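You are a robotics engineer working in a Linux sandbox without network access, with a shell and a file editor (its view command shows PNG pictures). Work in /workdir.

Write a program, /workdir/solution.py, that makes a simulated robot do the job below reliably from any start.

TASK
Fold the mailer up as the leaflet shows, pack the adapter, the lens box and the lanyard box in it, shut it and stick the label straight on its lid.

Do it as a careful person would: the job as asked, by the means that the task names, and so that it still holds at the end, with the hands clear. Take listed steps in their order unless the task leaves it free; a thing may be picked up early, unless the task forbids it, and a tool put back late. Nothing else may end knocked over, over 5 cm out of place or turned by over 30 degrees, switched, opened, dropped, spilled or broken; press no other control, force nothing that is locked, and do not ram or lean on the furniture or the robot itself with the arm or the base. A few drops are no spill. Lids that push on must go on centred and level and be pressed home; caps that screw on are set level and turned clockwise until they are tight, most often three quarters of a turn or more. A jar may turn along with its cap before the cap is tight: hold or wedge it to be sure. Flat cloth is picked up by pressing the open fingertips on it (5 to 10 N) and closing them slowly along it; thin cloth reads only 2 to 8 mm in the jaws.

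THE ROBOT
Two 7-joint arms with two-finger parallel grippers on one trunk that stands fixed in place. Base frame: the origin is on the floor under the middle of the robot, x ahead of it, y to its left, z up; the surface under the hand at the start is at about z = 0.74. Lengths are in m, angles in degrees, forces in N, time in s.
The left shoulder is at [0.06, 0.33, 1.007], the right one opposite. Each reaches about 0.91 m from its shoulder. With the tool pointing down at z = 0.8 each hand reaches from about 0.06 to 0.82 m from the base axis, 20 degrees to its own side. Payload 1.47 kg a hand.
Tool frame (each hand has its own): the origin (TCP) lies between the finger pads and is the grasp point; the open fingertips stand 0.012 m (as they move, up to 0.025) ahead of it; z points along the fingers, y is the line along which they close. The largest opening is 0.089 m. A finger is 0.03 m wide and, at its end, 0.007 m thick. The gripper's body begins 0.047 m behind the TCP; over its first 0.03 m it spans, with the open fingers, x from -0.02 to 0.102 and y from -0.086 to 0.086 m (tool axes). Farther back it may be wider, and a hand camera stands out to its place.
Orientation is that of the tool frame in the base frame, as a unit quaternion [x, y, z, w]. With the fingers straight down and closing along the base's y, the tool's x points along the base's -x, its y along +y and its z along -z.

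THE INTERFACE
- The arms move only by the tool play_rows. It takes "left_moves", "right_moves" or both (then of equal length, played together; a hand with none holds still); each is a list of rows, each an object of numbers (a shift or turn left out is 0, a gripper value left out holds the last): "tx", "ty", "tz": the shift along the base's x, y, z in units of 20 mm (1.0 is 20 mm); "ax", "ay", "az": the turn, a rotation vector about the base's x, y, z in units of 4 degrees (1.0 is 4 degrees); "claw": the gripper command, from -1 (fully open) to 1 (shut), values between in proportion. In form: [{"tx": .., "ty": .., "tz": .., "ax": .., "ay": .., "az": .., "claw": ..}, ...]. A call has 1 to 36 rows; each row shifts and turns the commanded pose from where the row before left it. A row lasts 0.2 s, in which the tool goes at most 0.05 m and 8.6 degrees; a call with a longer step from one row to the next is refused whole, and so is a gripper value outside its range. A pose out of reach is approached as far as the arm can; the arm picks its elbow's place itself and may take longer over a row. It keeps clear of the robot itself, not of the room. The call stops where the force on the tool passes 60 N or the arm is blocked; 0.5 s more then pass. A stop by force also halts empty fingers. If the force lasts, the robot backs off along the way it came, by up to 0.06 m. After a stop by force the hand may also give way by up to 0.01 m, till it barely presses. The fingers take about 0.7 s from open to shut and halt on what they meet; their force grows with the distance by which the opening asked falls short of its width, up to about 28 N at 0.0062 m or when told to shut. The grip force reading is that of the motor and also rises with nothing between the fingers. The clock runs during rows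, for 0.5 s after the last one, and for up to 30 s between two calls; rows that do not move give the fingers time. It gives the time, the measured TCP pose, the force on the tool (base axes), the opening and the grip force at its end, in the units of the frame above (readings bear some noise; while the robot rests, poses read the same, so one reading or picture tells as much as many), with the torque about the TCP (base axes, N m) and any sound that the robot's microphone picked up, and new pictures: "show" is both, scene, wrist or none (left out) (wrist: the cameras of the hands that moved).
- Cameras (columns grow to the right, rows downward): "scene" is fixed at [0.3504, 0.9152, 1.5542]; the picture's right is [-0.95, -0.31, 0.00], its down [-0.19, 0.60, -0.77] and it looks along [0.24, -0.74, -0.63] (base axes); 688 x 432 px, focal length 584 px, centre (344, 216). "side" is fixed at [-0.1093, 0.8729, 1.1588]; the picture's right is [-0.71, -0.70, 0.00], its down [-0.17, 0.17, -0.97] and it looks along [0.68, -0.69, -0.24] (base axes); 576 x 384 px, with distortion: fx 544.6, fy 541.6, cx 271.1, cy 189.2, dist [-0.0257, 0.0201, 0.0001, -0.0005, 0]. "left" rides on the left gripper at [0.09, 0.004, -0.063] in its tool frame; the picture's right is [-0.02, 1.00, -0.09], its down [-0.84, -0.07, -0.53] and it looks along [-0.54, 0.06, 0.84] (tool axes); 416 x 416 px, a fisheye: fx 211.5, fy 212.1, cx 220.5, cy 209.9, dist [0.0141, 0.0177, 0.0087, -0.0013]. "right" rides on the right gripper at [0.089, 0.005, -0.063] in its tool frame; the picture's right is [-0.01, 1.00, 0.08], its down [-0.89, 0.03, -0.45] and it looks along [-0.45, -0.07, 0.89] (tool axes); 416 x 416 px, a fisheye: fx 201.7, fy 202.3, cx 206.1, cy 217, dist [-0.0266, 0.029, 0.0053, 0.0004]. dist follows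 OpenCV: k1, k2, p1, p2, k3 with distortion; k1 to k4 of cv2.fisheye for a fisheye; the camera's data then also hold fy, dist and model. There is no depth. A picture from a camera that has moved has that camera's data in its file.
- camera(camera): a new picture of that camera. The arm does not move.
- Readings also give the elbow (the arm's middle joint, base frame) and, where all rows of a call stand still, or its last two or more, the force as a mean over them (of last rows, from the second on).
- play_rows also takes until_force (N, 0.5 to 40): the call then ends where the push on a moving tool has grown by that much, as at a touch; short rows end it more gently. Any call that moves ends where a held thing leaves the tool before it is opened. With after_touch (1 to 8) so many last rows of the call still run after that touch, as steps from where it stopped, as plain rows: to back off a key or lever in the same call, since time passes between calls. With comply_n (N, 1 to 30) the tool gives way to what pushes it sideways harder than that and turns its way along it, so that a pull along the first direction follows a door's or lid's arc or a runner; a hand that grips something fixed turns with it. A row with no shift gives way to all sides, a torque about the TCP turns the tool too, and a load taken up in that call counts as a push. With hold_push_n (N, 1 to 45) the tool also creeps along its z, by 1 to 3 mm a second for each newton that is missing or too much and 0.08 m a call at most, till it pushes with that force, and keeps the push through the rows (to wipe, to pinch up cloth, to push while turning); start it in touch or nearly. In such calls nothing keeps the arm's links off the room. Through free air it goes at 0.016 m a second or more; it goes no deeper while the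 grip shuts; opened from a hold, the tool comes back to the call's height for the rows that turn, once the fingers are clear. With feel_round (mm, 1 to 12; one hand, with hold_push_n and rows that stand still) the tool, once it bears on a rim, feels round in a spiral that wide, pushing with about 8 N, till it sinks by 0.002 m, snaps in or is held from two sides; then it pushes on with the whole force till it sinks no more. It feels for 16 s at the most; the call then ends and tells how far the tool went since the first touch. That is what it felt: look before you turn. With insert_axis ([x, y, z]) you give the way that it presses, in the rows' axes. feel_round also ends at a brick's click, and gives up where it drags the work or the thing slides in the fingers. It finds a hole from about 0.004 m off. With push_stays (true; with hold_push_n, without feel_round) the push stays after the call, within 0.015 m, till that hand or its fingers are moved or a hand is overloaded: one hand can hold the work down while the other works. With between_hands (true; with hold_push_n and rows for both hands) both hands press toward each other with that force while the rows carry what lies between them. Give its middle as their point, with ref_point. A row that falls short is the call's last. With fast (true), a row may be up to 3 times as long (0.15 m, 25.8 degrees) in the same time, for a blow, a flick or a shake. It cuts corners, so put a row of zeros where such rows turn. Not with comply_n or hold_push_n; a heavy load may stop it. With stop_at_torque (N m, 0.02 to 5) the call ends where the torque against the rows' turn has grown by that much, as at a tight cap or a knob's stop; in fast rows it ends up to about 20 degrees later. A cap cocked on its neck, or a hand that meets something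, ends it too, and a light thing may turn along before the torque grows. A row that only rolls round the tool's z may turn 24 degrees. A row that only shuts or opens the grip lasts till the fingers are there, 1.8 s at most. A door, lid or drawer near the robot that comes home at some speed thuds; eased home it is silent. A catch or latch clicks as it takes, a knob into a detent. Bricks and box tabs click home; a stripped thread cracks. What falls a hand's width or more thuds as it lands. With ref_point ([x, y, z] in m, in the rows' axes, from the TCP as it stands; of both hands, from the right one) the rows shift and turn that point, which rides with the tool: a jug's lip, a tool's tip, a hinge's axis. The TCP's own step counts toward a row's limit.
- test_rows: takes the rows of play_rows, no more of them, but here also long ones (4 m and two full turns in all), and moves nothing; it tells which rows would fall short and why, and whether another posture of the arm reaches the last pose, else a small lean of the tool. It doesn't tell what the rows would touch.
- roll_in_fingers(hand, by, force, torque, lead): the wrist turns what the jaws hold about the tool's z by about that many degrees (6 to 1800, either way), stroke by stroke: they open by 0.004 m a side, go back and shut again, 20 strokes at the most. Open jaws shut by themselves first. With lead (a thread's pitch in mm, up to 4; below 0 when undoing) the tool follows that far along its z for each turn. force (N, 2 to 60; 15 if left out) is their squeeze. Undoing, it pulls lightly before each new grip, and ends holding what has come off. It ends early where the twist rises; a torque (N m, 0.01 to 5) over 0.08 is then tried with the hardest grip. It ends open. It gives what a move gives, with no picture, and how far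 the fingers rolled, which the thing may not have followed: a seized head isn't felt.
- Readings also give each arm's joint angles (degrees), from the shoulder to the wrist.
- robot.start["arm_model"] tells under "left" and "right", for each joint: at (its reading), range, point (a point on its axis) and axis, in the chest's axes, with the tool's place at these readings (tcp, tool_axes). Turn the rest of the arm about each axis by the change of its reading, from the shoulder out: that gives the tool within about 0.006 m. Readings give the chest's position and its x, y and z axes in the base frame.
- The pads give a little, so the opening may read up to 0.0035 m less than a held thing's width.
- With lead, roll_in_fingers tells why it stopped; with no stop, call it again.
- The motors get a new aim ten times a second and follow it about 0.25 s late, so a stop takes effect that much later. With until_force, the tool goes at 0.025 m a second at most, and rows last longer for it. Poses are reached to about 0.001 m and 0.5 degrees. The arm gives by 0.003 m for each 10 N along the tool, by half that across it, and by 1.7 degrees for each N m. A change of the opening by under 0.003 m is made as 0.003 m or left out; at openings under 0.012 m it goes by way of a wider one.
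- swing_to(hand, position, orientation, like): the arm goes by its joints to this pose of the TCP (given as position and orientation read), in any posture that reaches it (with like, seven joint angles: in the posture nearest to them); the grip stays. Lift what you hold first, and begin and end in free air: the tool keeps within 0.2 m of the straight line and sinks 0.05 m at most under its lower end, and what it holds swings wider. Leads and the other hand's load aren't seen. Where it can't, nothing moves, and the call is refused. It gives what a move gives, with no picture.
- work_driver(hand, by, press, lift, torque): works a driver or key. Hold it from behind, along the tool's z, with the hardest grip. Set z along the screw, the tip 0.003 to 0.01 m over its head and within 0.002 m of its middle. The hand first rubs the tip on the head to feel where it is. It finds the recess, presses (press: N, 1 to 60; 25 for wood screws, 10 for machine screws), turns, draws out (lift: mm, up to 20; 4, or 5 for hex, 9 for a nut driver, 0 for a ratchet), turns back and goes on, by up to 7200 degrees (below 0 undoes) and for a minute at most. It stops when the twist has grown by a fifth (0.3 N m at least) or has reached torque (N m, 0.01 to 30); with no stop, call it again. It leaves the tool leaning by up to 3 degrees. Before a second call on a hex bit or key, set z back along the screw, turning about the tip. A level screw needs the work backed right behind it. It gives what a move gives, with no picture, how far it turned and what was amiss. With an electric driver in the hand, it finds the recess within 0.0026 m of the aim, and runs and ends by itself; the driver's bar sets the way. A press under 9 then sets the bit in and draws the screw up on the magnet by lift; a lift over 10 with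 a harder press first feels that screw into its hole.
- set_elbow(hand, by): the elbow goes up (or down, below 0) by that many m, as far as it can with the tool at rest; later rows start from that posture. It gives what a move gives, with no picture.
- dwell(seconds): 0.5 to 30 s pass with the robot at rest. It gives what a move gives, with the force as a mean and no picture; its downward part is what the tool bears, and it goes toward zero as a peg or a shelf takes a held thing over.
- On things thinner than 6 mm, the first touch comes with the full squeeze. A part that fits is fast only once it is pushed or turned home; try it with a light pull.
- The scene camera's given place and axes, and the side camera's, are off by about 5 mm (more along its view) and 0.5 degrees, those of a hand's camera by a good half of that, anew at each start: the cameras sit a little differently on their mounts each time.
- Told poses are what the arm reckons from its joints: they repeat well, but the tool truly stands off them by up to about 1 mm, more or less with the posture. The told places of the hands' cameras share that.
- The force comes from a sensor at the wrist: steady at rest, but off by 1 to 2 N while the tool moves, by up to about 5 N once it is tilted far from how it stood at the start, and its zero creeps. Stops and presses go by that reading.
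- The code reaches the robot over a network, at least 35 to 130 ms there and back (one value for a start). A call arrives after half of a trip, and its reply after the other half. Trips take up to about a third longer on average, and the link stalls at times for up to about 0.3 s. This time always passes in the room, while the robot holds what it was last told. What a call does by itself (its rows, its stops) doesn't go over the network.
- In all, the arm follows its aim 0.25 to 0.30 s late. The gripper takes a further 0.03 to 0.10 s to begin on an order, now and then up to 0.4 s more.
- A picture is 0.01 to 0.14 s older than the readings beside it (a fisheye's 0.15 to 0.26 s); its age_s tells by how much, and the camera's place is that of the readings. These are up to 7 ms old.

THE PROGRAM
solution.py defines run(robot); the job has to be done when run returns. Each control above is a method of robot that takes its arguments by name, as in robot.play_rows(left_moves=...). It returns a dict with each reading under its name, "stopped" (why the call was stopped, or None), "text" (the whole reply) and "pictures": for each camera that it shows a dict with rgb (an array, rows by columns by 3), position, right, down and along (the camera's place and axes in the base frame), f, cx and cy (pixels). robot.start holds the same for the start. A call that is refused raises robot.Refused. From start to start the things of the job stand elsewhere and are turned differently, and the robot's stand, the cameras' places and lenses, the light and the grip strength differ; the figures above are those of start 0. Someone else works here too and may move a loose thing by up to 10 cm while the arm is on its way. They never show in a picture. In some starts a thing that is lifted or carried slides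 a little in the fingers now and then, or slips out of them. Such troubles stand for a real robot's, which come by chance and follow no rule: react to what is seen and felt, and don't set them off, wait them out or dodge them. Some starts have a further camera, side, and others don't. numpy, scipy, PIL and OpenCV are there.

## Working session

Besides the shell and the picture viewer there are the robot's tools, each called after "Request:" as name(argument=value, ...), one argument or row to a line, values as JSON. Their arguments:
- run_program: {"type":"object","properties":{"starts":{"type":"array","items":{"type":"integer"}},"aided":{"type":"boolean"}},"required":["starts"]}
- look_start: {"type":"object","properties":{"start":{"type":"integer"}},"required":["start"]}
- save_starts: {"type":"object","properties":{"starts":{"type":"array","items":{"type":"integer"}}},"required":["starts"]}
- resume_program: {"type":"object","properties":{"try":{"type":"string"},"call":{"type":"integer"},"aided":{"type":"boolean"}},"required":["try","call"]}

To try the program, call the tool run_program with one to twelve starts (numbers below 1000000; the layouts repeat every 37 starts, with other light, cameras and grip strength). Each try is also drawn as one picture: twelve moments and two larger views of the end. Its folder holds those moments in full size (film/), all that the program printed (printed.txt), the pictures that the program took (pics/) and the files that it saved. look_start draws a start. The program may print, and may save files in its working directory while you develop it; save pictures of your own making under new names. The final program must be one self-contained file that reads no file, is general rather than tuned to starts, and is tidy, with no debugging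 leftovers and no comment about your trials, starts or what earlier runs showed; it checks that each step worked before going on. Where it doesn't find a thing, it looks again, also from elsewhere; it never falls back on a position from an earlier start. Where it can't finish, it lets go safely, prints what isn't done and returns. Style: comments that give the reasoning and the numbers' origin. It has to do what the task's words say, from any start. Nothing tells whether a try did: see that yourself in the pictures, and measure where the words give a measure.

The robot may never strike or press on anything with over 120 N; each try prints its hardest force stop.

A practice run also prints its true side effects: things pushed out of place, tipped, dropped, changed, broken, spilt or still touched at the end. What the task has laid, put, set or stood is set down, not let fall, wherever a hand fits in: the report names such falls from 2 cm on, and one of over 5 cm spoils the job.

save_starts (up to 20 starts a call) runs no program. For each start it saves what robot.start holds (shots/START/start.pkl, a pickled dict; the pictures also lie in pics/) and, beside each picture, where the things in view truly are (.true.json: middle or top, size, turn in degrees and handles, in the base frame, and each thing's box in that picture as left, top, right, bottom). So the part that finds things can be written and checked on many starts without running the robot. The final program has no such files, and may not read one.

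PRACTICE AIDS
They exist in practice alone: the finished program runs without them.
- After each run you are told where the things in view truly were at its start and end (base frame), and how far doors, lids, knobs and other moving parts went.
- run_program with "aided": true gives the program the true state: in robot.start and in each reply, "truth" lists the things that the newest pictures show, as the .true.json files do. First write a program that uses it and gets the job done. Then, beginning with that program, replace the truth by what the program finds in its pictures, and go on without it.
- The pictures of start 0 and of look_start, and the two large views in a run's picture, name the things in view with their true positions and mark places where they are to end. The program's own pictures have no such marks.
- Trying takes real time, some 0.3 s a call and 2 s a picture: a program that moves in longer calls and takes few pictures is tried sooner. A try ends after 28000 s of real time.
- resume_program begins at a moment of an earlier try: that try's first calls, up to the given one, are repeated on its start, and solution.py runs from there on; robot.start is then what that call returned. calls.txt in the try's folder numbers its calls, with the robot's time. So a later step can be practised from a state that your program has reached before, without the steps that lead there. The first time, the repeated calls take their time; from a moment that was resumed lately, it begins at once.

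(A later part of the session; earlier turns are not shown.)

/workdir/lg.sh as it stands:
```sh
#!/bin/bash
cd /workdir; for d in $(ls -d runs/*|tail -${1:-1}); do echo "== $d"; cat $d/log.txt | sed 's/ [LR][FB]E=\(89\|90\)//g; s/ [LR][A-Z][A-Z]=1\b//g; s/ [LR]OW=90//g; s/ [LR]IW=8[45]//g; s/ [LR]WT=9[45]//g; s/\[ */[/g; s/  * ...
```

Request:
run_program(
  starts=[0,1,3,40],
  aided=true,
)

```text
start 0: the program ran to its end; ended at 38 s after 24 calls; force stops 0; side effects: wo label feed is still touched; wo label is still touched; picture: runs/054_start0/film.png
truly, at the start (base frame, m): mailer middle [0.585, -0.047, 0.741], turned -89.0 degrees; adapter middle [0.747, 0.438, 0.756], turned 23.0 degrees; mailer inside top [0.589, -0.047, 0.743], turned -89.0 degrees; lens box middle [0.664, 0.383, 0.754], turned 123.0 degrees; lanyard box middle [0.58, 0.317, 0.752], turned 15.0 degrees; label middle [0.601, -0.356, 0.815], turned -122.0 degrees; mailer front wall middle [0.509, -0.048, 0.741], turned to 0.0 degrees (shut 90.0, open 0.0); mailer right outer wall middle [0.586, -0.169, 0.741], turned to -0.0 degrees (shut 90.0, open 0.0); mailer right front ear middle [0.512, -0.158, 0.741], turned to -0.0 degrees (shut 90.0, open 0.0); mailer back wall middle [0.66, -0.045, 0.741], turned to -0.0 degrees (shut 90.0, open 0.0); mailer right wall top middle [0.587, -0.201, 0.741], turned to -0.0 degrees (shut 90.0, open 0.0); mailer right back ear middle [0.66, -0.155, 0.741], turned to 0.0 degrees (shut 90.0, open 0.0); mailer right inner wall middle [0.587, -0.233, 0.741], turned to -0.0 degrees (shut 90.0, open 0.0); mailer left front ear middle [0.509, 0.062, 0.741], turned to -0.0 degrees (shut 90.0, open 0.0); mailer left outer wall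 middle [0.583, 0.076, 0.741], turned to -0.0 degrees (shut 90.0, open 0.0); mailer lid middle [0.734, -0.044, 0.741], turned to -0.0 degrees (shut 90.0, open 0.0)
truly, at the end (base frame, m): mailer middle [0.585, -0.047, 0.741], turned -89.0 degrees; adapter middle [0.747, 0.438, 0.756], turned 23.0 degrees; mailer inside top [0.589, -0.047, 0.743], turned -89.0 degrees; lens box middle [0.664, 0.383, 0.754], turned 123.0 degrees; lanyard box middle [0.58, 0.317, 0.752], turned 15.0 degrees; label middle [0.601, -0.357, 0.847], turned -122.0 degrees; label feeder middle [0.641, -0.386, 0.777], turned -120.0 degrees; mailer right inner wall middle [0.587, -0.233, 0.741], turned to -0.0 degrees (shut 90.0, open 0.0); mailer right wall top middle [0.587, -0.201, 0.741], turned to -0.0 degrees (shut 90.0, open 0.0); mailer right outer wall middle [0.586, -0.169, 0.741], turned to -0.0 degrees (shut 90.0, open 0.0); mailer right back ear middle [0.66, -0.155, 0.741], turned to 0.0 degrees (shut 90.0, open 0.0); mailer right lid wing middle [0.735, -0.147, 0.741], turned to 0.0 degrees (shut 90.0, open 0.0); mailer right front ear middle [0.512, -0.158, 0.741], turned to -0.0 degrees (shut 90.0, open 0.0); mailer back wall middle [0.66, -0.045, 0.741], turned to -0.0 degrees (shut 90.0, open 0.0); mailer lid middle [0.734, -0.044, 0.741], turned to -0.0 degrees (shut 90.0, open 0.0); mailer front wall middle [0.509, -0.048, 0.741], turned to 0.0 degrees (shut 90.0, open 0.0)
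truly, parts that move: mailer front wall turns from 90 (shut) to 0 (open) degrees: 0 at the start, 0 to 0 on the way, 0 at the end; mailer right outer wall turns from 90 (shut) to 0 (open) degrees: -0 at the start, -0 to -0 on the way, -0 at the end; mailer right front ear turns from 90 (shut) to 0 (open) degrees: -0 at the start, -0 to -0 on the way, -0 at the end; mailer back wall turns from 90 (shut) to 0 (open) degrees: -0 at the start, -0 to -0 on the way, -0 at the end; mailer right wall top turns from 90 (shut) to 0 (open) degrees: -0 at the start, -0 to -0 on the way, -0 at the end; mailer right back ear turns from 90 (shut) to 0 (open) degrees: 0 at the start, 0 to 0 on the way, 0 at the end; mailer right inner wall turns from 90 (shut) to 0 (open) degrees: -0 at the start, -0 to -0 on the way, -0 at the end; mailer left front ear turns from 90 (shut) to 0 (open) degrees: -0 at the start, -0 to -0 on the way, -0 at the end

start 1: the program ran to its end; ended at 34 s after 19 calls; force stops 0; side effects: wo label feed is still touched; wo label is still touched; picture: runs/054_start1/film.png
truly, at the start (base frame, m): mailer middle [0.59, 0.006, 0.739], turned -81.0 degrees; adapter middle [0.588, 0.291, 0.754], turned -144.0 degrees; mailer inside top [0.594, 0.007, 0.74], turned -81.0 degrees; lens box middle [0.515, 0.351, 0.753], turned 38.0 degrees; lanyard box middle [0.673, 0.26, 0.75], turned 44.0 degrees; label middle [0.653, -0.31, 0.813], turned -67.0 degrees; mailer right front ear middle [0.534, -0.113, 0.739], turned to -0.0 degrees (shut 90.0, open 0.0); mailer front wall middle [0.516, -0.005, 0.739], turned to 0.0 degrees (shut 90.0, open 0.0); mailer right outer wall middle [0.609, -0.115, 0.739], turned to -0.0 degrees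 (shut 90.0, open 0.0); mailer right wall top middle [0.614, -0.147, 0.739], turned to -0.0 degrees (shut 90.0, open 0.0); mailer left front ear middle [0.501, 0.104, 0.739], turned to -0.0 degrees (shut 90.0, open 0.0); mailer right inner wall middle [0.618, -0.178, 0.739], turned to -0.0 degrees (shut 90.0, open 0.0); mailer right back ear middle [0.68, -0.091, 0.739], turned to 0.0 degrees (shut 90.0, open 0.0); mailer back wall middle [0.665, 0.018, 0.739], turned to -0.0 degrees (shut 90.0, open 0.0); mailer left outer wall middle [0.572, 0.127, 0.739], turned to -0.0 degrees (shut 90.0, open 0.0); mailer left wall top middle [0.567, 0.159, 0.739], turned to -0.0 degrees (shut 90.0, open 0.0)
truly, at the end (base frame, m): mailer middle [0.59, 0.006, 0.739], turned -81.0 degrees; adapter middle [0.588, 0.291, 0.754], turned -144.0 degrees; mailer inside top [0.594, 0.007, 0.74], turned -81.0 degrees; lens box middle [0.515, 0.351, 0.753], turned 38.0 degrees; lanyard box middle [0.673, 0.26, 0.75], turned 44.0 degrees; label middle [0.653, -0.31, 0.834], turned -67.0 degrees; label feeder middle [0.698, -0.292, 0.775], turned -68.0 degrees; mailer right inner wall middle [0.618, -0.178, 0.739], turned to -0.0 degrees (shut 90.0, open 0.0); mailer right wall top middle [0.614, -0.147, 0.739], turned to -0.0 degrees (shut 90.0, open 0.0); mailer right outer wall middle [0.609, -0.115, 0.739], turned to -0.0 degrees (shut 90.0, open 0.0); mailer right back ear middle [0.68, -0.091, 0.739], turned to 0.0 degrees (shut 90.0, open 0.0); mailer right front ear middle [0.534, -0.113, 0.739], turned to -0.0 degrees (shut 90.0, open 0.0); mailer right lid wing middle [0.753, -0.073, 0.739], turned to 0.0 degrees (shut 90.0, open 0.0); mailer back wall middle [0.665, 0.018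, 0.739], turned to -0.0 degrees (shut 90.0, open 0.0); mailer front wall middle [0.516, -0.005, 0.739], turned to 0.0 degrees (shut 90.0, open 0.0); mailer lid middle [0.738, 0.029, 0.739], turned to -0.0 degrees (shut 90.0, open 0.0)
truly, parts that move: mailer right front ear turns from 90 (shut) to 0 (open) degrees: -0 at the start, -0 to -0 on the way, -0 at the end; mailer front wall turns from 90 (shut) to 0 (open) degrees: 0 at the start, 0 to 0 on the way, 0 at the end; mailer right outer wall turns from 90 (shut) to 0 (open) degrees: -0 at the start, -0 to -0 on the way, -0 at the end; mailer right wall top turns from 90 (shut) to 0 (open) degrees: -0 at the start, -0 to -0 on the way, -0 at the end; mailer left front ear turns from 90 (shut) to 0 (open) degrees: -0 at the start, -0 to -0 on the way, -0 at the end; mailer right inner wall turns from 90 (shut) to 0 (open) degrees: -0 at the start, -0 to -0 on the way, -0 at the end; mailer right back ear turns from 90 (shut) to 0 (open) degrees: 0 at the start, 0 to 0 on the way, 0 at the end; mailer back wall turns from 90 (shut) to 0 (open) degrees: -0 at the start, -0 to -0 on the way, -0 at the end

start 3: the program ran to its end; ended at 29 s after 16 calls; force stops 0; side effects: wo label feed is still touched; wo label is still touched; picture: runs/054_start3/film.png
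truly, at the start (base frame, m): mailer middle [0.532, 0.009, 0.741], turned -115.0 degrees; adapter middle [0.497, 0.399, 0.756], turned 119.0 degrees; mailer inside top [0.535, 0.008, 0.743], turned -115.0 degrees; lens box middle [0.401, 0.361, 0.755], turned 22.0 degrees; lanyard box middle [0.597, 0.384, 0.752], turned -85.0 degrees; label middle [0.628, -0.334, 0.815], turned -52.0 degrees; mailer right front ear middle [0.418, -0.058, 0.741], turned to -0.0 degrees (shut 90.0, open 0.0); mailer right outer wall middle [0.479, -0.101, 0.741], turned to -0.0 degrees (shut 90.0, open 0.0); mailer right wall top middle [0.466, -0.131, 0.741], turned to -0.0 degrees (shut 90.0, open 0.0); mailer front wall middle [0.464, 0.042, 0.741], turned to 0.0 degrees (shut 90.0, open 0.0); mailer right inner wall middle [0.452, -0.159, 0.741], turned to -0.0 degrees (shut 90.0, open 0.0); mailer right back ear middle [0.552, -0.122, 0.741], turned to 0.0 degrees (shut 90.0, open 0.0); mailer back wall middle [0.6, -0.023, 0.741], turned to -0.0 degrees (shut 90.0, open 0.0); picking tray middle [0.505, 0.377, 0.744], turned -78.0 degrees; mailer right lid wing middle [0.623, -0.147, 0.741], turned to 0.0 degrees (shut 90.0, open 0.0); mailer left front ear middle [0.512, 0.14, 0.741], turned to -0.0 degrees (shut 90.0, open 0.0)
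truly, at the end (base frame, m): mailer middle [0.532, 0.009, 0.741], turned -115.0 degrees; adapter middle [0.497, 0.399, 0.756], turned 119.0 degrees; mailer inside top [0.535, 0.008, 0.743], turned -115.0 degrees; lens box middle [0.401, 0.361, 0.755], turned 22.0 degrees; lanyard box middle [0.597, 0.384, 0.752], turned -85.0 degrees; label middle [0.628, -0.333, 0.831], turned -51.0 degrees; label feeder middle [0.669, -0.302, 0.777], turned -52.0 degrees; mailer right lid wing middle [0.623, -0.147, 0.741], turned to 0.0 degrees (shut 90.0, open 0.0); mailer right back ear middle [0.552, -0.122, 0.741], turned to 0.0 degrees (shut 90.0, open 0.0); mailer right inner wall middle [0.452, -0.159, 0.741], turned to -0.0 degrees (shut 90.0, open 0.0); mailer right wall top middle [0.466, -0.131, 0.741], turned to -0.0 degrees (shut 90.0, open 0.0); mailer right outer wall middle [0.479, -0.101, 0.741], turned to -0.0 degrees (shut 90.0, open 0.0); mailer lid middle [0.667, -0.054, 0.741], turned to -0.0 degrees (shut 90.0, open 0.0); mailer tuck flap middle [0.73, -0.084, 0.741], turned to -0.0 degrees (shut 90.0, open 0.0); mailer back wall middle [0.6, -0.023, 0.741], turned to -0.0 degrees (shut 90.0, open 0.0); mailer right front ear middle [0.418, -0.058, 0.741], turned to -0.0 degrees (shut 90.0, open 0.0)
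truly, parts that move: mailer right front ear turns from 90 (shut) to 0 (open) degrees: -0 at the start, -0 to -0 on the way, -0 at the end; mailer right outer wall turns from 90 (shut) to 0 (open) degrees: -0 at the start, -0 to -0 on the way, -0 at the end; mailer right wall top turns from 90 (shut) to 0 (open) degrees: -0 at the start, -0 to -0 on the way, -0 at the end; mailer front wall turns from 90 (shut) to 0 (open) degrees: 0 at the start, 0 to 0 on the way, 0 at the end; mailer right inner wall turns from 90 (shut) to 0 (open) degrees: -0 at the start, -0 to -0 on the way, -0 at the end; mailer right back ear turns from 90 (shut) to 0 (open) degrees: 0 at the start, 0 to 0 on the way, 0 at the end; mailer back wall turns from 90 (shut) to 0 (open) degrees: -0 at the start, -0 to -0 on the way, -0 at the end; mailer right lid wing turns from 90 (shut) to 0 (open) degrees: 0 at the start, 0 to 0 on the way, 0 at the end

start 40: the program ran to its end; ended at 23 s after 13 calls; force stops 0; side effects: wo label feed is still touched; wo label is still touched; picture: runs/054_start40/film.png
truly, at the start (base frame, m): mailer middle [0.532, 0.009, 0.741], turned -115.0 degrees; adapter middle [0.497, 0.399, 0.756], turned 119.0 degrees; mailer inside top [0.535, 0.008, 0.743], turned -115.0 degrees; lens box middle [0.401, 0.361, 0.755], turned 22.0 degrees; lanyard box middle [0.597, 0.384, 0.752], turned -85.0 degrees; label middle [0.628, -0.334, 0.815], turned -52.0 degrees; mailer right outer wall middle [0.479, -0.101, 0.741], turned to -0.0 degrees (shut 90.0, open 0.0); mailer right back ear middle [0.552, -0.122, 0.741], turned to 0.0 degrees (shut 90.0, open 0.0); mailer right wall top middle [0.466, -0.131, 0.741], turned to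 -0.0 degrees (shut 90.0, open 0.0); mailer right inner wall middle [0.452, -0.159, 0.741], turned to -0.0 degrees (shut 90.0, open 0.0); mailer right front ear middle [0.418, -0.059, 0.741], turned to -0.0 degrees (shut 90.0, open 0.0); picking tray middle [0.505, 0.377, 0.744], turned -78.0 degrees; mailer back wall middle [0.6, -0.023, 0.741], turned to -0.0 degrees (shut 90.0, open 0.0); mailer right lid wing middle [0.623, -0.147, 0.741], turned to 0.0 degrees (shut 90.0, open 0.0); mailer front wall middle [0.464, 0.041, 0.741], turned to 0.0 degrees (shut 90.0, open 0.0); mailer lid middle [0.667, -0.055, 0.741], turned to -0.0 degrees (shut 90.0, open 0.0)
truly, at the end (base frame, m): mailer middle [0.532, 0.009, 0.741], turned -115.0 degrees; adapter middle [0.497, 0.399, 0.756], turned 119.0 degrees; mailer inside top [0.535, 0.008, 0.743], turned -115.0 degrees; lens box middle [0.401, 0.361, 0.755], turned 22.0 degrees; lanyard box middle [0.597, 0.384, 0.752], turned -85.0 degrees; label middle [0.628, -0.335, 0.822], turned -52.0 degrees; label feeder middle [0.669, -0.302, 0.777], turned -52.0 degrees; mailer right lid wing middle [0.623, -0.147, 0.741], turned to 0.0 degrees (shut 90.0, open 0.0); mailer right back ear middle [0.552, -0.122, 0.741], turned to 0.0 degrees (shut 90.0, open 0.0); mailer right inner wall middle [0.452, -0.159, 0.741], turned to -0.0 degrees (shut 90.0, open 0.0); mailer right wall top middle [0.466, -0.131, 0.741], turned to -0.0 degrees (shut 90.0, open 0.0); mailer right outer wall middle [0.479, -0.101, 0.741], turned to -0.0 degrees (shut 90.0, open 0.0); mailer lid middle [0.667, -0.055, 0.741], turned to -0.0 degrees (shut 90.0, open 0.0); mailer tuck flap middle [0.73, -0.085, 0.741], turned to -0.0 degrees (shut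 90.0, open 0.0); mailer back wall middle [0.6, -0.023, 0.741], turned to -0.0 degrees (shut 90.0, open 0.0); mailer right front ear middle [0.418, -0.059, 0.741], turned to -0.0 degrees (shut 90.0, open 0.0)
truly, parts that move: mailer right outer wall turns from 90 (shut) to 0 (open) degrees: -0 at the start, -0 to -0 on the way, -0 at the end; mailer right back ear turns from 90 (shut) to 0 (open) degrees: 0 at the start, 0 to 0 on the way, 0 at the end; mailer right wall top turns from 90 (shut) to 0 (open) degrees: -0 at the start, -0 to -0 on the way, -0 at the end; mailer right inner wall turns from 90 (shut) to 0 (open) degrees: -0 at the start, -0 to -0 on the way, -0 at the end; mailer right front ear turns from 90 (shut) to 0 (open) degrees: -0 at the start, -0 to -0 on the way, -0 at the end; mailer back wall turns from 90 (shut) to 0 (open) degrees: -0 at the start, -0 to -0 on the way, -0 at the end; mailer right lid wing turns from 90 (shut) to 0 (open) degrees: 0 at the start, 0 to 0 on the way, 0 at the end; mailer front wall turns from 90 (shut) to 0 (open) degrees: 0 at the start, 0 to 0 on the way, 0 at the end
```

```bash
cd /workdir && ./lg.sh 4
```

```text
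== runs/054_start0
[-3.3 5.1 26.1]
26 42 [-4.4 13.1 -40.2] [-807.7 367.9 100. ] w0.3 [-14.4 -7.2 6.1] 32.2
28 44 [-4.5 12.5 -41.5] [-778. 339.3 180. ] w0.3 [-14.5 -7. 7.2] 32.5
30 48 [-6.1 16.4 -44.8] [-903.1 331.9 240. ] w0.3 [-14.6 -6.5 8.3] 33.0
32 0 [-0.2 -0. -0.1] [22.3 2.1 -40. ] w0.3 [-17.4 -6.4 32.6] 26.2
24 end [0.1 -0.6 -0.4] 0.3 label [0.8 0.5 31.5] 0.0 5 tip [-17.4 -6.4 32.6] feeder [4.2 -3.2 -0.5] 2.0 0
== runs/054_start1
[-8.1 2.8 22.6]
16 28 [4.8 10.7 -25.9] [-546.7 145.2 -210. ] w0.8 [-18.6 -8.2 0.1] 23.7
18 31 [5.7 11.9 -28.2] [-637.4 161.9 -260. ] w0.8 [-18.8 -8.6 0.2] 24.4
20 33 [5.6 11.2 -30.9] [-671.7 209.1 -180. ] w0.8 [-18.7 -10. 0.3] 24.5
22 0 [0.2 0. 0. ] [17. 14.5 50. ] w0.5 [-18.7 -6.1 22.4] 23.2
19 end [0.2 0. -0.1] 0.5 label [0. 0. 21.5] 0.0 6 tip [-18.7 -6.1 22.4] feeder [1. -4.5 0.5] -1.0 0
== runs/054_start3
[-4.6 5.5 25.5]
10 22 [7.6 6.9 -19.9] [-570.8 65.3 0. ] w0.7 [-17.6 -7.1 -0.5] 25.9
12 27 [8.6 8.9 -24. ] [-630.4 86.5 -120. ] w0.7 [-17.6 -7.1 -0.4] 26.3
14 30 [8.7 9.5 -27.4] [-722.5 82.3 -230. ] w0.7 [-18. -7.9 -0.3] 26.4
16 0 [-0.2 0. 0. ] [-148.2 -11.1 -40. ] w0.5 [-18.3 -6.5 16.7] 25.4
16 end [-0.2 0.2 1. ] 0.5 label [-0.8 0.6 15.5] 1.0 7 tip [-18.3 -6.5 16.7] feeder [0. -1. -0.5] 0.0 0
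== runs/054_start40
[-2.1 3.2 25. ]
6 15 [2.4 2.1 -14.7] [-302.4 84. 260. ] w0.9 [-18.3 -7.4 -0.8] 24.9
8 21 [4.2 4.1 -20.3] [-402.4 86. 150. ] w0.9 [-18.5 -7.4 -0.8] 25.4
10 0 [-0.2 0.2 -0.2] [17.5 -26.3 0. ] w0.3 [-18. -7.4 7.6] 24.2
13 end [-0.1 0.1 0. ] 0.3 label [0.8 -0.6 6.5] 0.0 6 tip [-18. -7.4 7.6] feeder [0. -1. -0.5] 0.0 0
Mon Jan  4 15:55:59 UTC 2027
```

```bash
cd /workdir && ls && ls src dev
```

```text
dev
lg.sh
mk.sh
pics
runs
shots
solution.py
src
start0
tmp
dev:
aid.py
armstart.py
dbg.py
e1.py
e2.py
e3.py
geo.py
geom.py
lib0.py
mont.py
summ.py
t.py
top.py
util.py
x1.py
x10.py
x11.py
x12.py
x13.py
x14.py
x2.py
x3.py
x4.py
x5.py
x6.py
x7.py
x8.py
x9.py
xh.py

src:
a_head.py
b_arm.py
c_model.py
f_job.py
```

```bash
cd /workdir && cat src/a_head.py src/b_arm.py src/c_model.py
```

```text
import re
from collections import namedtuple
from functools import partial

import cv2
import numpy as np
from scipy.optimize import least_squares
from scipy.spatial.transform import Rotation

HANDS = ("left", "right")
HAND = {-1: "left", 1: "right"}  # the hand that serves each side of the mailer
UP = np.array([0.0, 0.0, 1.0])


class Trouble(Exception):
    """A step did not work; the text says which."""


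# ---------------------------------------------------------------- geometry

def vec(*values):
    return np.array(values, float)


def unit(v):
    v = np.asarray(v, float)
    return v / np.linalg.norm(v, axis=-1, keepdims=True)


def sin(degrees):
    return np.sin(np.radians(degrees))


def cos(degrees):
    return np.cos(np.radians(degrees))


def heading(x, y):
    return np.degrees(np.arctan2(y, x))


def wrap(degrees, period=360):
    return (degrees + period / 2) % period - period / 2


def turn(axis, degrees):
    """Rotation matrix about a unit axis."""
    return cv2.Rodrigues(np.asarray(axis, float) * np.radians(degrees))[0]


def turn_between(first, second):
    """Rotation vector, in degrees, that takes one orientation to the other."""
    return Rotation.from_matrix(second @ first.T).as_rotvec(degrees=True)


def from_rotvec(degrees):
    return cv2.Rodrigues(np.radians(np.asarray(degrees, float)))[0]


def aim(camera, lean_u=0.0, lean_v=0.0):
    """Tool orientation: fingers down and the hand's camera toward the heading
    `camera`, then the wrist leaned over toward +u and +v by so many degrees."""
    upright = turn(UP, camera) @ np.diag([1.0, -1.0, -1.0])
    return from_rotvec([-lean_v, lean_u, 0]) @ upright


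class Frame:
    """A level frame (u, v, z) with its origin on the table. With side = -1 it
    is mirrored in u, so that one description of a move serves both hands."""

    def __init__(self, origin, yaw, side=1):
        self.origin, self.yaw, self.side = np.array(origin, float), float(yaw), side
        self.axes = turn(UP, yaw) @ np.diag([side, 1.0, 1.0])

    def mirrored(self, side):
        return Frame(self.origin, self.yaw, side)

    def point(self, local):
        return self.origin + np.asarray(local, float) @ self.axes.T

    def local(self, point):
        return (np.asarray(point, float) - self.origin) @ self.axes

    def orient(self, tool):
        return self.axes @ tool @ np.diag([1.0, self.side, 1.0])


# ---------------------------------------------------------------- the arms

OPEN = 88.8  # the jaws' largest opening
FINGER = vec(15, 6.5)  # half a fingertip's width, and its thickness
# N m per radian at each joint, from pressing the hands on a table and
# comparing the commanded with the measured pose.
JOINT_STIFFNESS = vec(900, 1250, 900, 850, 850, 700, 700)
TOOL_GIVE = vec(0.15, 0.15, 0.3)  # mm per N along the tool's axes (data sheet)

# A commanded TCP pose, the jaws' opening and the least number of rows to it.
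Way = namedtuple("Way", "position tool opening rows", defaults=(None, None, None, 1))
PAUSE = Way(rows=2)  # two still rows make the force reading a mean


def finger_length(opening):
    """How far the fingertips stand ahead of the TCP: 12 mm when open; they
    swing on 55 mm links that then stand 35.5 mm out and 42 mm ahead."""
    return 12.0 - 42.0 + np.sqrt(55.0**2 - (35.5 - (OPEN - opening) / 2) ** 2)


class Arm:
    """Kinematics of one arm, from the model that the robot gives."""

    def __init__(self, start, hand):
        model = start["arm_model"][hand]
        chest = np.array(start["chest position"])
        self.zero = np.array(model["at"])
        self.limits = np.array(model["range"])
        self.points = 1000 * (np.array(model["point"]) + chest)
        self.axes = unit(model["axis"])
        self.tcp = 1000 * (np.array(model["tcp"]) + chest)
        self.tool = Rotation.from_matrix(np.array(model["tool_axes"]).T).as_matrix()
        self.shoulder = self.points[0]

    def forward(self, joints):
        """TCP, tool orientation, and a point on and the axis of each joint."""
        rotation, shift, points, axes = np.eye(3), np.zeros(3), [], []
        for point, axis, angle in zip(self.points, self.axes, joints - self.zero):
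            points.append(rotation @ point + shift)
            axes.append(rotation @ axis)
            step = turn(axis, angle)
            shift = shift + rotation @ (point - step @ point)
            rotation = rotation @ step
        return rotation @ self.tcp + shift, rotation @ self.tool, np.array(points), np.array(axes)

    def solve(self, position, tool, joints, tidy=False):
        """Joint angles for a pose, near the given ones, and the miss in mm.
        With `tidy`, the spare freedom keeps the elbow up and the last joint
        off its stops."""
        joints = np.array(joints, float)
        for count in range(45):
            tcp, now, points, axes = self.forward(joints)
            error = np.r_[position - tcp, 300 * np.radians(turn_between(now, tool))]
            tidying = tidy and count < 25
            if np.linalg.norm(error) < 0.1 and not tidying:
                break
            jacobian = np.vstack([np.cross(axes, tcp - points).T, 300 * axes.T])
            inverse = jacobian.T @ np.linalg.inv(jacobian @ jacobian.T + 100 * np.eye(6))
            step = np.degrees(inverse @ error)
            if tidying:
                wish = np.zeros(7)
                wish[2] = -0.3 * joints[2]
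                wish[6] = np.clip(joints[6], -150, 150) - joints[6]
                step += wish - inverse @ jacobian @ wish
            joints += step * min(1.0, 20 / (np.abs(step).max() + 1e-9))
            joints[:6] = np.clip(joints[:6], self.limits[:6, 0] + 3, self.limits[:6, 1] - 3)
            # The elbow is stretched at about 23 degrees; keep some bend.
            joints[3] = max(joints[3], 35.0)
        return joints, np.linalg.norm(error)

    def posture(self, position, tool):
        """The elbow-up joint angles for a pose, and the miss in mm."""
        wrist = position - 250 * tool[:, 2] - self.shoulder
        seed = vec(heading(*wrist[:2]) * self.axes[0, 2], 20, 0, 95, 0, 65, 0)
        now = self.forward(seed)
        seed[6] = turn_between(now[1], tool) @ now[3][6]
        joints, _ = self.solve(position, tool, seed)
        joints[6] = wrap(joints[6])
        return self.solve(position, tool, joints, tidy=True)

    def give(self, joints, force):
        """How far the TCP yields to a force on the tool."""
        tcp, tool, points, axes = self.forward(joints)
        jacobian = np.cross(axes, tcp - points).T
        in_joints = jacobian @ (jacobian.T @ force / JOINT_STIFFNESS) / 1000
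        return in_joints + tool @ (tool.T @ force * TOOL_GIVE)


class Hands:
    """Moves the hands through waypoints. Rows are steps from the commanded
    pose, which differs from the measured one under load, so it is tracked."""

    def __init__(self, robot):
        self.robot, self.reply = robot, robot.start
        self.arms = {hand: Arm(robot.start, hand) for hand in HANDS}
        self.command = {hand: Way(self.position(hand), self.tool(hand), self.opening(hand))
                        for hand in HANDS}

    def position(self, hand):
        return 1000 * np.array(self.reply[hand + "_position"])

    def tool(self, hand):
        return Rotation.from_quat(self.reply[hand + "_orientation"]).as_matrix()

    def opening(self, hand):
        return 1000 * self.reply[hand + "_gripper_width"]

    def force(self, hand):
        return np.array(self.reply[hand + "_ft_force"])

    def joints(self, hand):
        return np.array(self.reply[hand + "_joint angles"])

    def fingertips(self, hand):
        return self.position(hand) + self.tool(hand)[:, 2] * finger_length(self.opening(hand))

    def way(self, hand, frame, tip, tool, opening=0.0, pad=None, corner=None, push=None, rows=1):
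        """The waypoint that puts the middle between the fingertips at `tip`.
        With `pad`, a direction, it is the pad's end of the finger on that side,
        and with `corner` the fingertips' foremost corner in that direction.
        With `push`, the aim lies as far beyond as makes that force."""
        offset = vec(0, 0, finger_length(opening))
        if pad is not None:
            offset[1] = np.sign(pad @ tool[:, 1]) * opening / 2
        if corner is not None:
            offset[:2] = np.clip(10 * (corner @ tool[:, :2]), -1, 1) * (FINGER + (0, opening / 2))
        tool = frame.orient(tool)
        position = frame.point(tip) - tool @ (offset * (1, frame.side, 1))
        if push is not None:
            joints, _ = self.arms[hand].solve(position, tool, self.joints(hand))
            position = position + self.arms[hand].give(joints, frame.axes @ push)
        return Way(position, tool, opening, rows)

    def _steps(self, hand, ways, stride):
        """One waypoint a row; a row may turn 8.6 degrees at the most."""
        last, steps = self.command[hand], []
        for way in ways:
            way = Way(*(old if new is None else new for old, new in zip(last, way)))
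            shift, rotvec = way.position - last.position, turn_between(last.tool, way.tool)
            rows = int(np.ceil(max(way.rows, np.linalg.norm(shift) / stride,
                                   np.linalg.norm(rotvec) / 8.4) - 1e-6))
            for part in np.arange(1, rows + 1) / rows:
                steps.append(Way(last.position + part * shift, from_rotvec(part * rotvec) @ last.tool,
                                 last.opening + part * (way.opening - last.opening)))
            last = way
        return steps

    @staticmethod
    def _row(last, way):
        values = np.r_[(way.position - last.position) / 20, turn_between(last.tool, way.tool) / 4]
        row = dict(zip(("tx", "ty", "tz", "ax", "ay", "az"), values.tolist()))
        if abs(way.opening - last.opening) > 1e-6:
            row["claw"] = float(np.clip(1 - 2 * way.opening / OPEN, -1, 1))
        return row

    def move(self, paths, stride=40.0, carrying=False, **options):
        """Plays {hand: waypoints}. Returns why it was stopped, or None.

        The robot stops when something leaves its fingers. A flap that they
        only brush counts too, so the move goes on unless `carrying`."""
        steps = {hand: self._steps(hand, ways, stride) for hand, ways in paths.items()}
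        while any(steps.values()):
            count = min(36, max(map(len, steps.values())))  # a call takes 36 rows
            parts = {hand: [self.command[hand]] + steps.get(hand, [])[:count] for hand in HANDS}
            parts = {hand: part + part[-1:] * (count + 1 - len(part)) for hand, part in parts.items()}
            rows = {hand + "_moves": [self._row(*pair) for pair in zip(parts[hand], parts[hand][1:])]
                    for hand in steps}
            self.reply = self.robot.play_rows(**rows, **options)
            short = re.search(r"out of reach\D*(\d+)", self.reply["text"])
            stopped = self.reply["stopped"] or (short and f"out of reach in row {short.group(1)}")
            if not stopped:
                self.command = {hand: part[-1] for hand, part in parts.items()}
                steps = {hand: own[count:] for hand, own in steps.items()}
                continue
            told = re.search(r"in row (\d+)", stopped)
            row = int(told.group(1)) if told else count
            for hand, part in parts.items():
                self._after_stop(hand, stopped, part[row - 1], part[row])
            if carrying or "left the tool" not in stopped:
                return stopped
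            steps = {hand: [parts[hand][row]] + steps.get(hand, [])[row:] for hand in HANDS}
            steps = {hand: self._steps(hand, ways, stride) for hand, ways in steps.items()}
        return None

    def _after_stop(self, hand, stopped, before, after):
        """Follows what the robot says it has done with the commanded pose."""
        if "row's line" in stopped:
            along = after.position - before.position
            part = (self.position(hand) - before.position) @ along / (along @ along + 1e-9)
            self.command[hand] = after._replace(position=before.position + part * along)
        else:
            self.command[hand] = Way(self.position(hand), self.tool(hand), before.opening)

    def swing(self, hand, way):
        """Goes by the joints, through free air, to a pose in a tidy posture."""
        like, _ = self.arms[hand].posture(way.position, way.tool)
        self.reply = self.robot.swing_to(
            hand=hand, position=(way.position / 1000).tolist(),
            orientation=Rotation.from_matrix(way.tool).as_quat().tolist(), like=like.tolist())
        if self.reply["stopped"]:
            for each in HANDS:
                self._after_stop(each, self.reply["stopped"], self.command[each], None)
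        else:
            self.command[hand] = way._replace(opening=self.command[hand].opening)

    def raised(self, hand, way):
        """The pose high above `way` with the fingers pointing down, and as far
        outward as the reach requires."""
        outward = (way.position - self.arms[hand].shoulder) * (1, 1, 0)
        lean = np.interp(np.linalg.norm(outward), (620, 880), (0, 55))
        along = unit(outward) * sin(lean) - UP * cos(lean)
        righting = Rotation.align_vectors([along], [way.tool[:, 2]])[0].as_matrix()
        return Way(way.position + UP * max(0, self.ceiling - way.position[2]), righting @ way.tool)

    def travel(self, hand, way):
        """Goes up, across and down to a pose. Between upright poses a swing
        stays level, whereas between leaning ones it may dip by 80 mm."""
        self.move({hand: [self.raised(hand, self.command[hand])]})
        self.swing(hand, self.raised(hand, way))
        return self.move({hand: [way]})

# ---------------------------------------------------------------- the mailer

CARD = 2.8       # thickness of the board
HALF_U = 93.3    # from the middle of the base to the side walls' creases
HALF_V = 46.5    # from the middle of the base to the long walls' creases
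WALL = 58.0      # height of a wall, crease to crease
LID = 90.0       # from the lid's hinge to the tuck flap's crease

Panel = namedtuple("Panel", "parent pivot axis outline")


def die_cut():
    """The blank's panels as measured on rectified pictures of it. u points to
    the right and v toward the lid; parents come before their children."""

    def whole(half):
        return half + [(-u, v) for u, v in reversed(half)]

    panels = {
        "base": (None, (0, 0), (1, 0), whole([(HALF_U, -HALF_V), (HALF_U, HALF_V)])),
        "front": ("base", (0, -HALF_V), (-1, 0),
                  whole([(4, -94), (9, -98), (11, -104.5), (90, -104.5), (90, -HALF_V)])),
        "back": ("base", (0, HALF_V), (1, 0), whole([(90, HALF_V), (90, 104.5)])),
        "lid": ("back", (0, 104.5), (1, 0), whole([(82.3, 104.5), (82.3, 194.5)])),
        "tuck": ("lid", (0, 194.5), (1, 0),
                 whole([(76.5, 194.5), (76.5, 227), (74.5, 236), (69, 242.5), (60, 245)])),
    }
    ear = [(90, 50), (128, 50), (132, 54), (132, 88), (106, 102.3), (90, 102.3)]
    wing = [(82.3, 107.5), (95, 111), (108, 120), (120, 133), (131, 149), (131, 171), (82.3, 188)]
    for side, name in HAND.items():
        for part, parent, crease, outline in (
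                ("front ear", "front", 90, [(u, -v) for u, v in ear]),
                ("back ear", "back", 90, ear),
                ("wing", "lid", 82.3, wing),
                ("outer", "base", HALF_U, [(HALF_U, -48), (151.3, -48), (151.3, 48), (HALF_U, 48)]),
                ("top", name + " outer", 151.3,
                 [(151.3, -43.7), (158.1, -43.7), (158.1, 43.7), (151.3, 43.7)]),
                ("inner", name + " top", 158.1,
                 [(158.1, -43.7), (214, -40.7), (214, 40.7), (158.1, 43.7)])):
            panels[f"{name} {part}"] = (parent, (side * crease, 0), (0, -side),
                                        [(side * u, v) for u, v in outline])
    return {name: Panel(parent, vec(*pivot, CARD / 2), vec(*axis, 0),
                        np.array([(u, v, CARD / 2) for u, v in outline]))
            for name, (parent, pivot, axis, outline) in panels.items()}


PANELS = die_cut()


def panel_poses(angles):
    """Rotation and shift of each panel when the creases stand at `angles`."""
    poses = {None: (np.eye(3), np.zeros(3))}
    for name, panel in PANELS.items():
        rotation, shift = poses[panel.parent]
        fold = turn(panel.axis, angles.get(name, 0.0))
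        poses[name] = (rotation @ fold, shift + rotation @ (panel.pivot - fold @ panel.pivot))
    return poses


def folded(angles, name, u, v, above=0.0):
    """Where the flat blank's point (u, v) of a panel is after folding; `above`
    counts from the board's middle toward the face that lay upward."""
    rotation, shift = panel_poses(angles)[name]
    return rotation @ vec(u, v, CARD / 2 + above) + shift




BOX_TOP = WALL + CARD
LABEL_U = 15.0  # the leaflet shows the label this far right of the lid's middle
LABEL_SIZE = vec(80, 60)
# The feeder, in the frame of the label that lies on it.
FEEDER_SIZE = vec(120, 110, 75)
FEEDER_MIDDLE = vec(0, 57, 0)
FEEDER_CORNER = vec(-52, 14, 0)
LABEL_HINGE = -10.0  # the part that stands out over the peeling bar bends here
```

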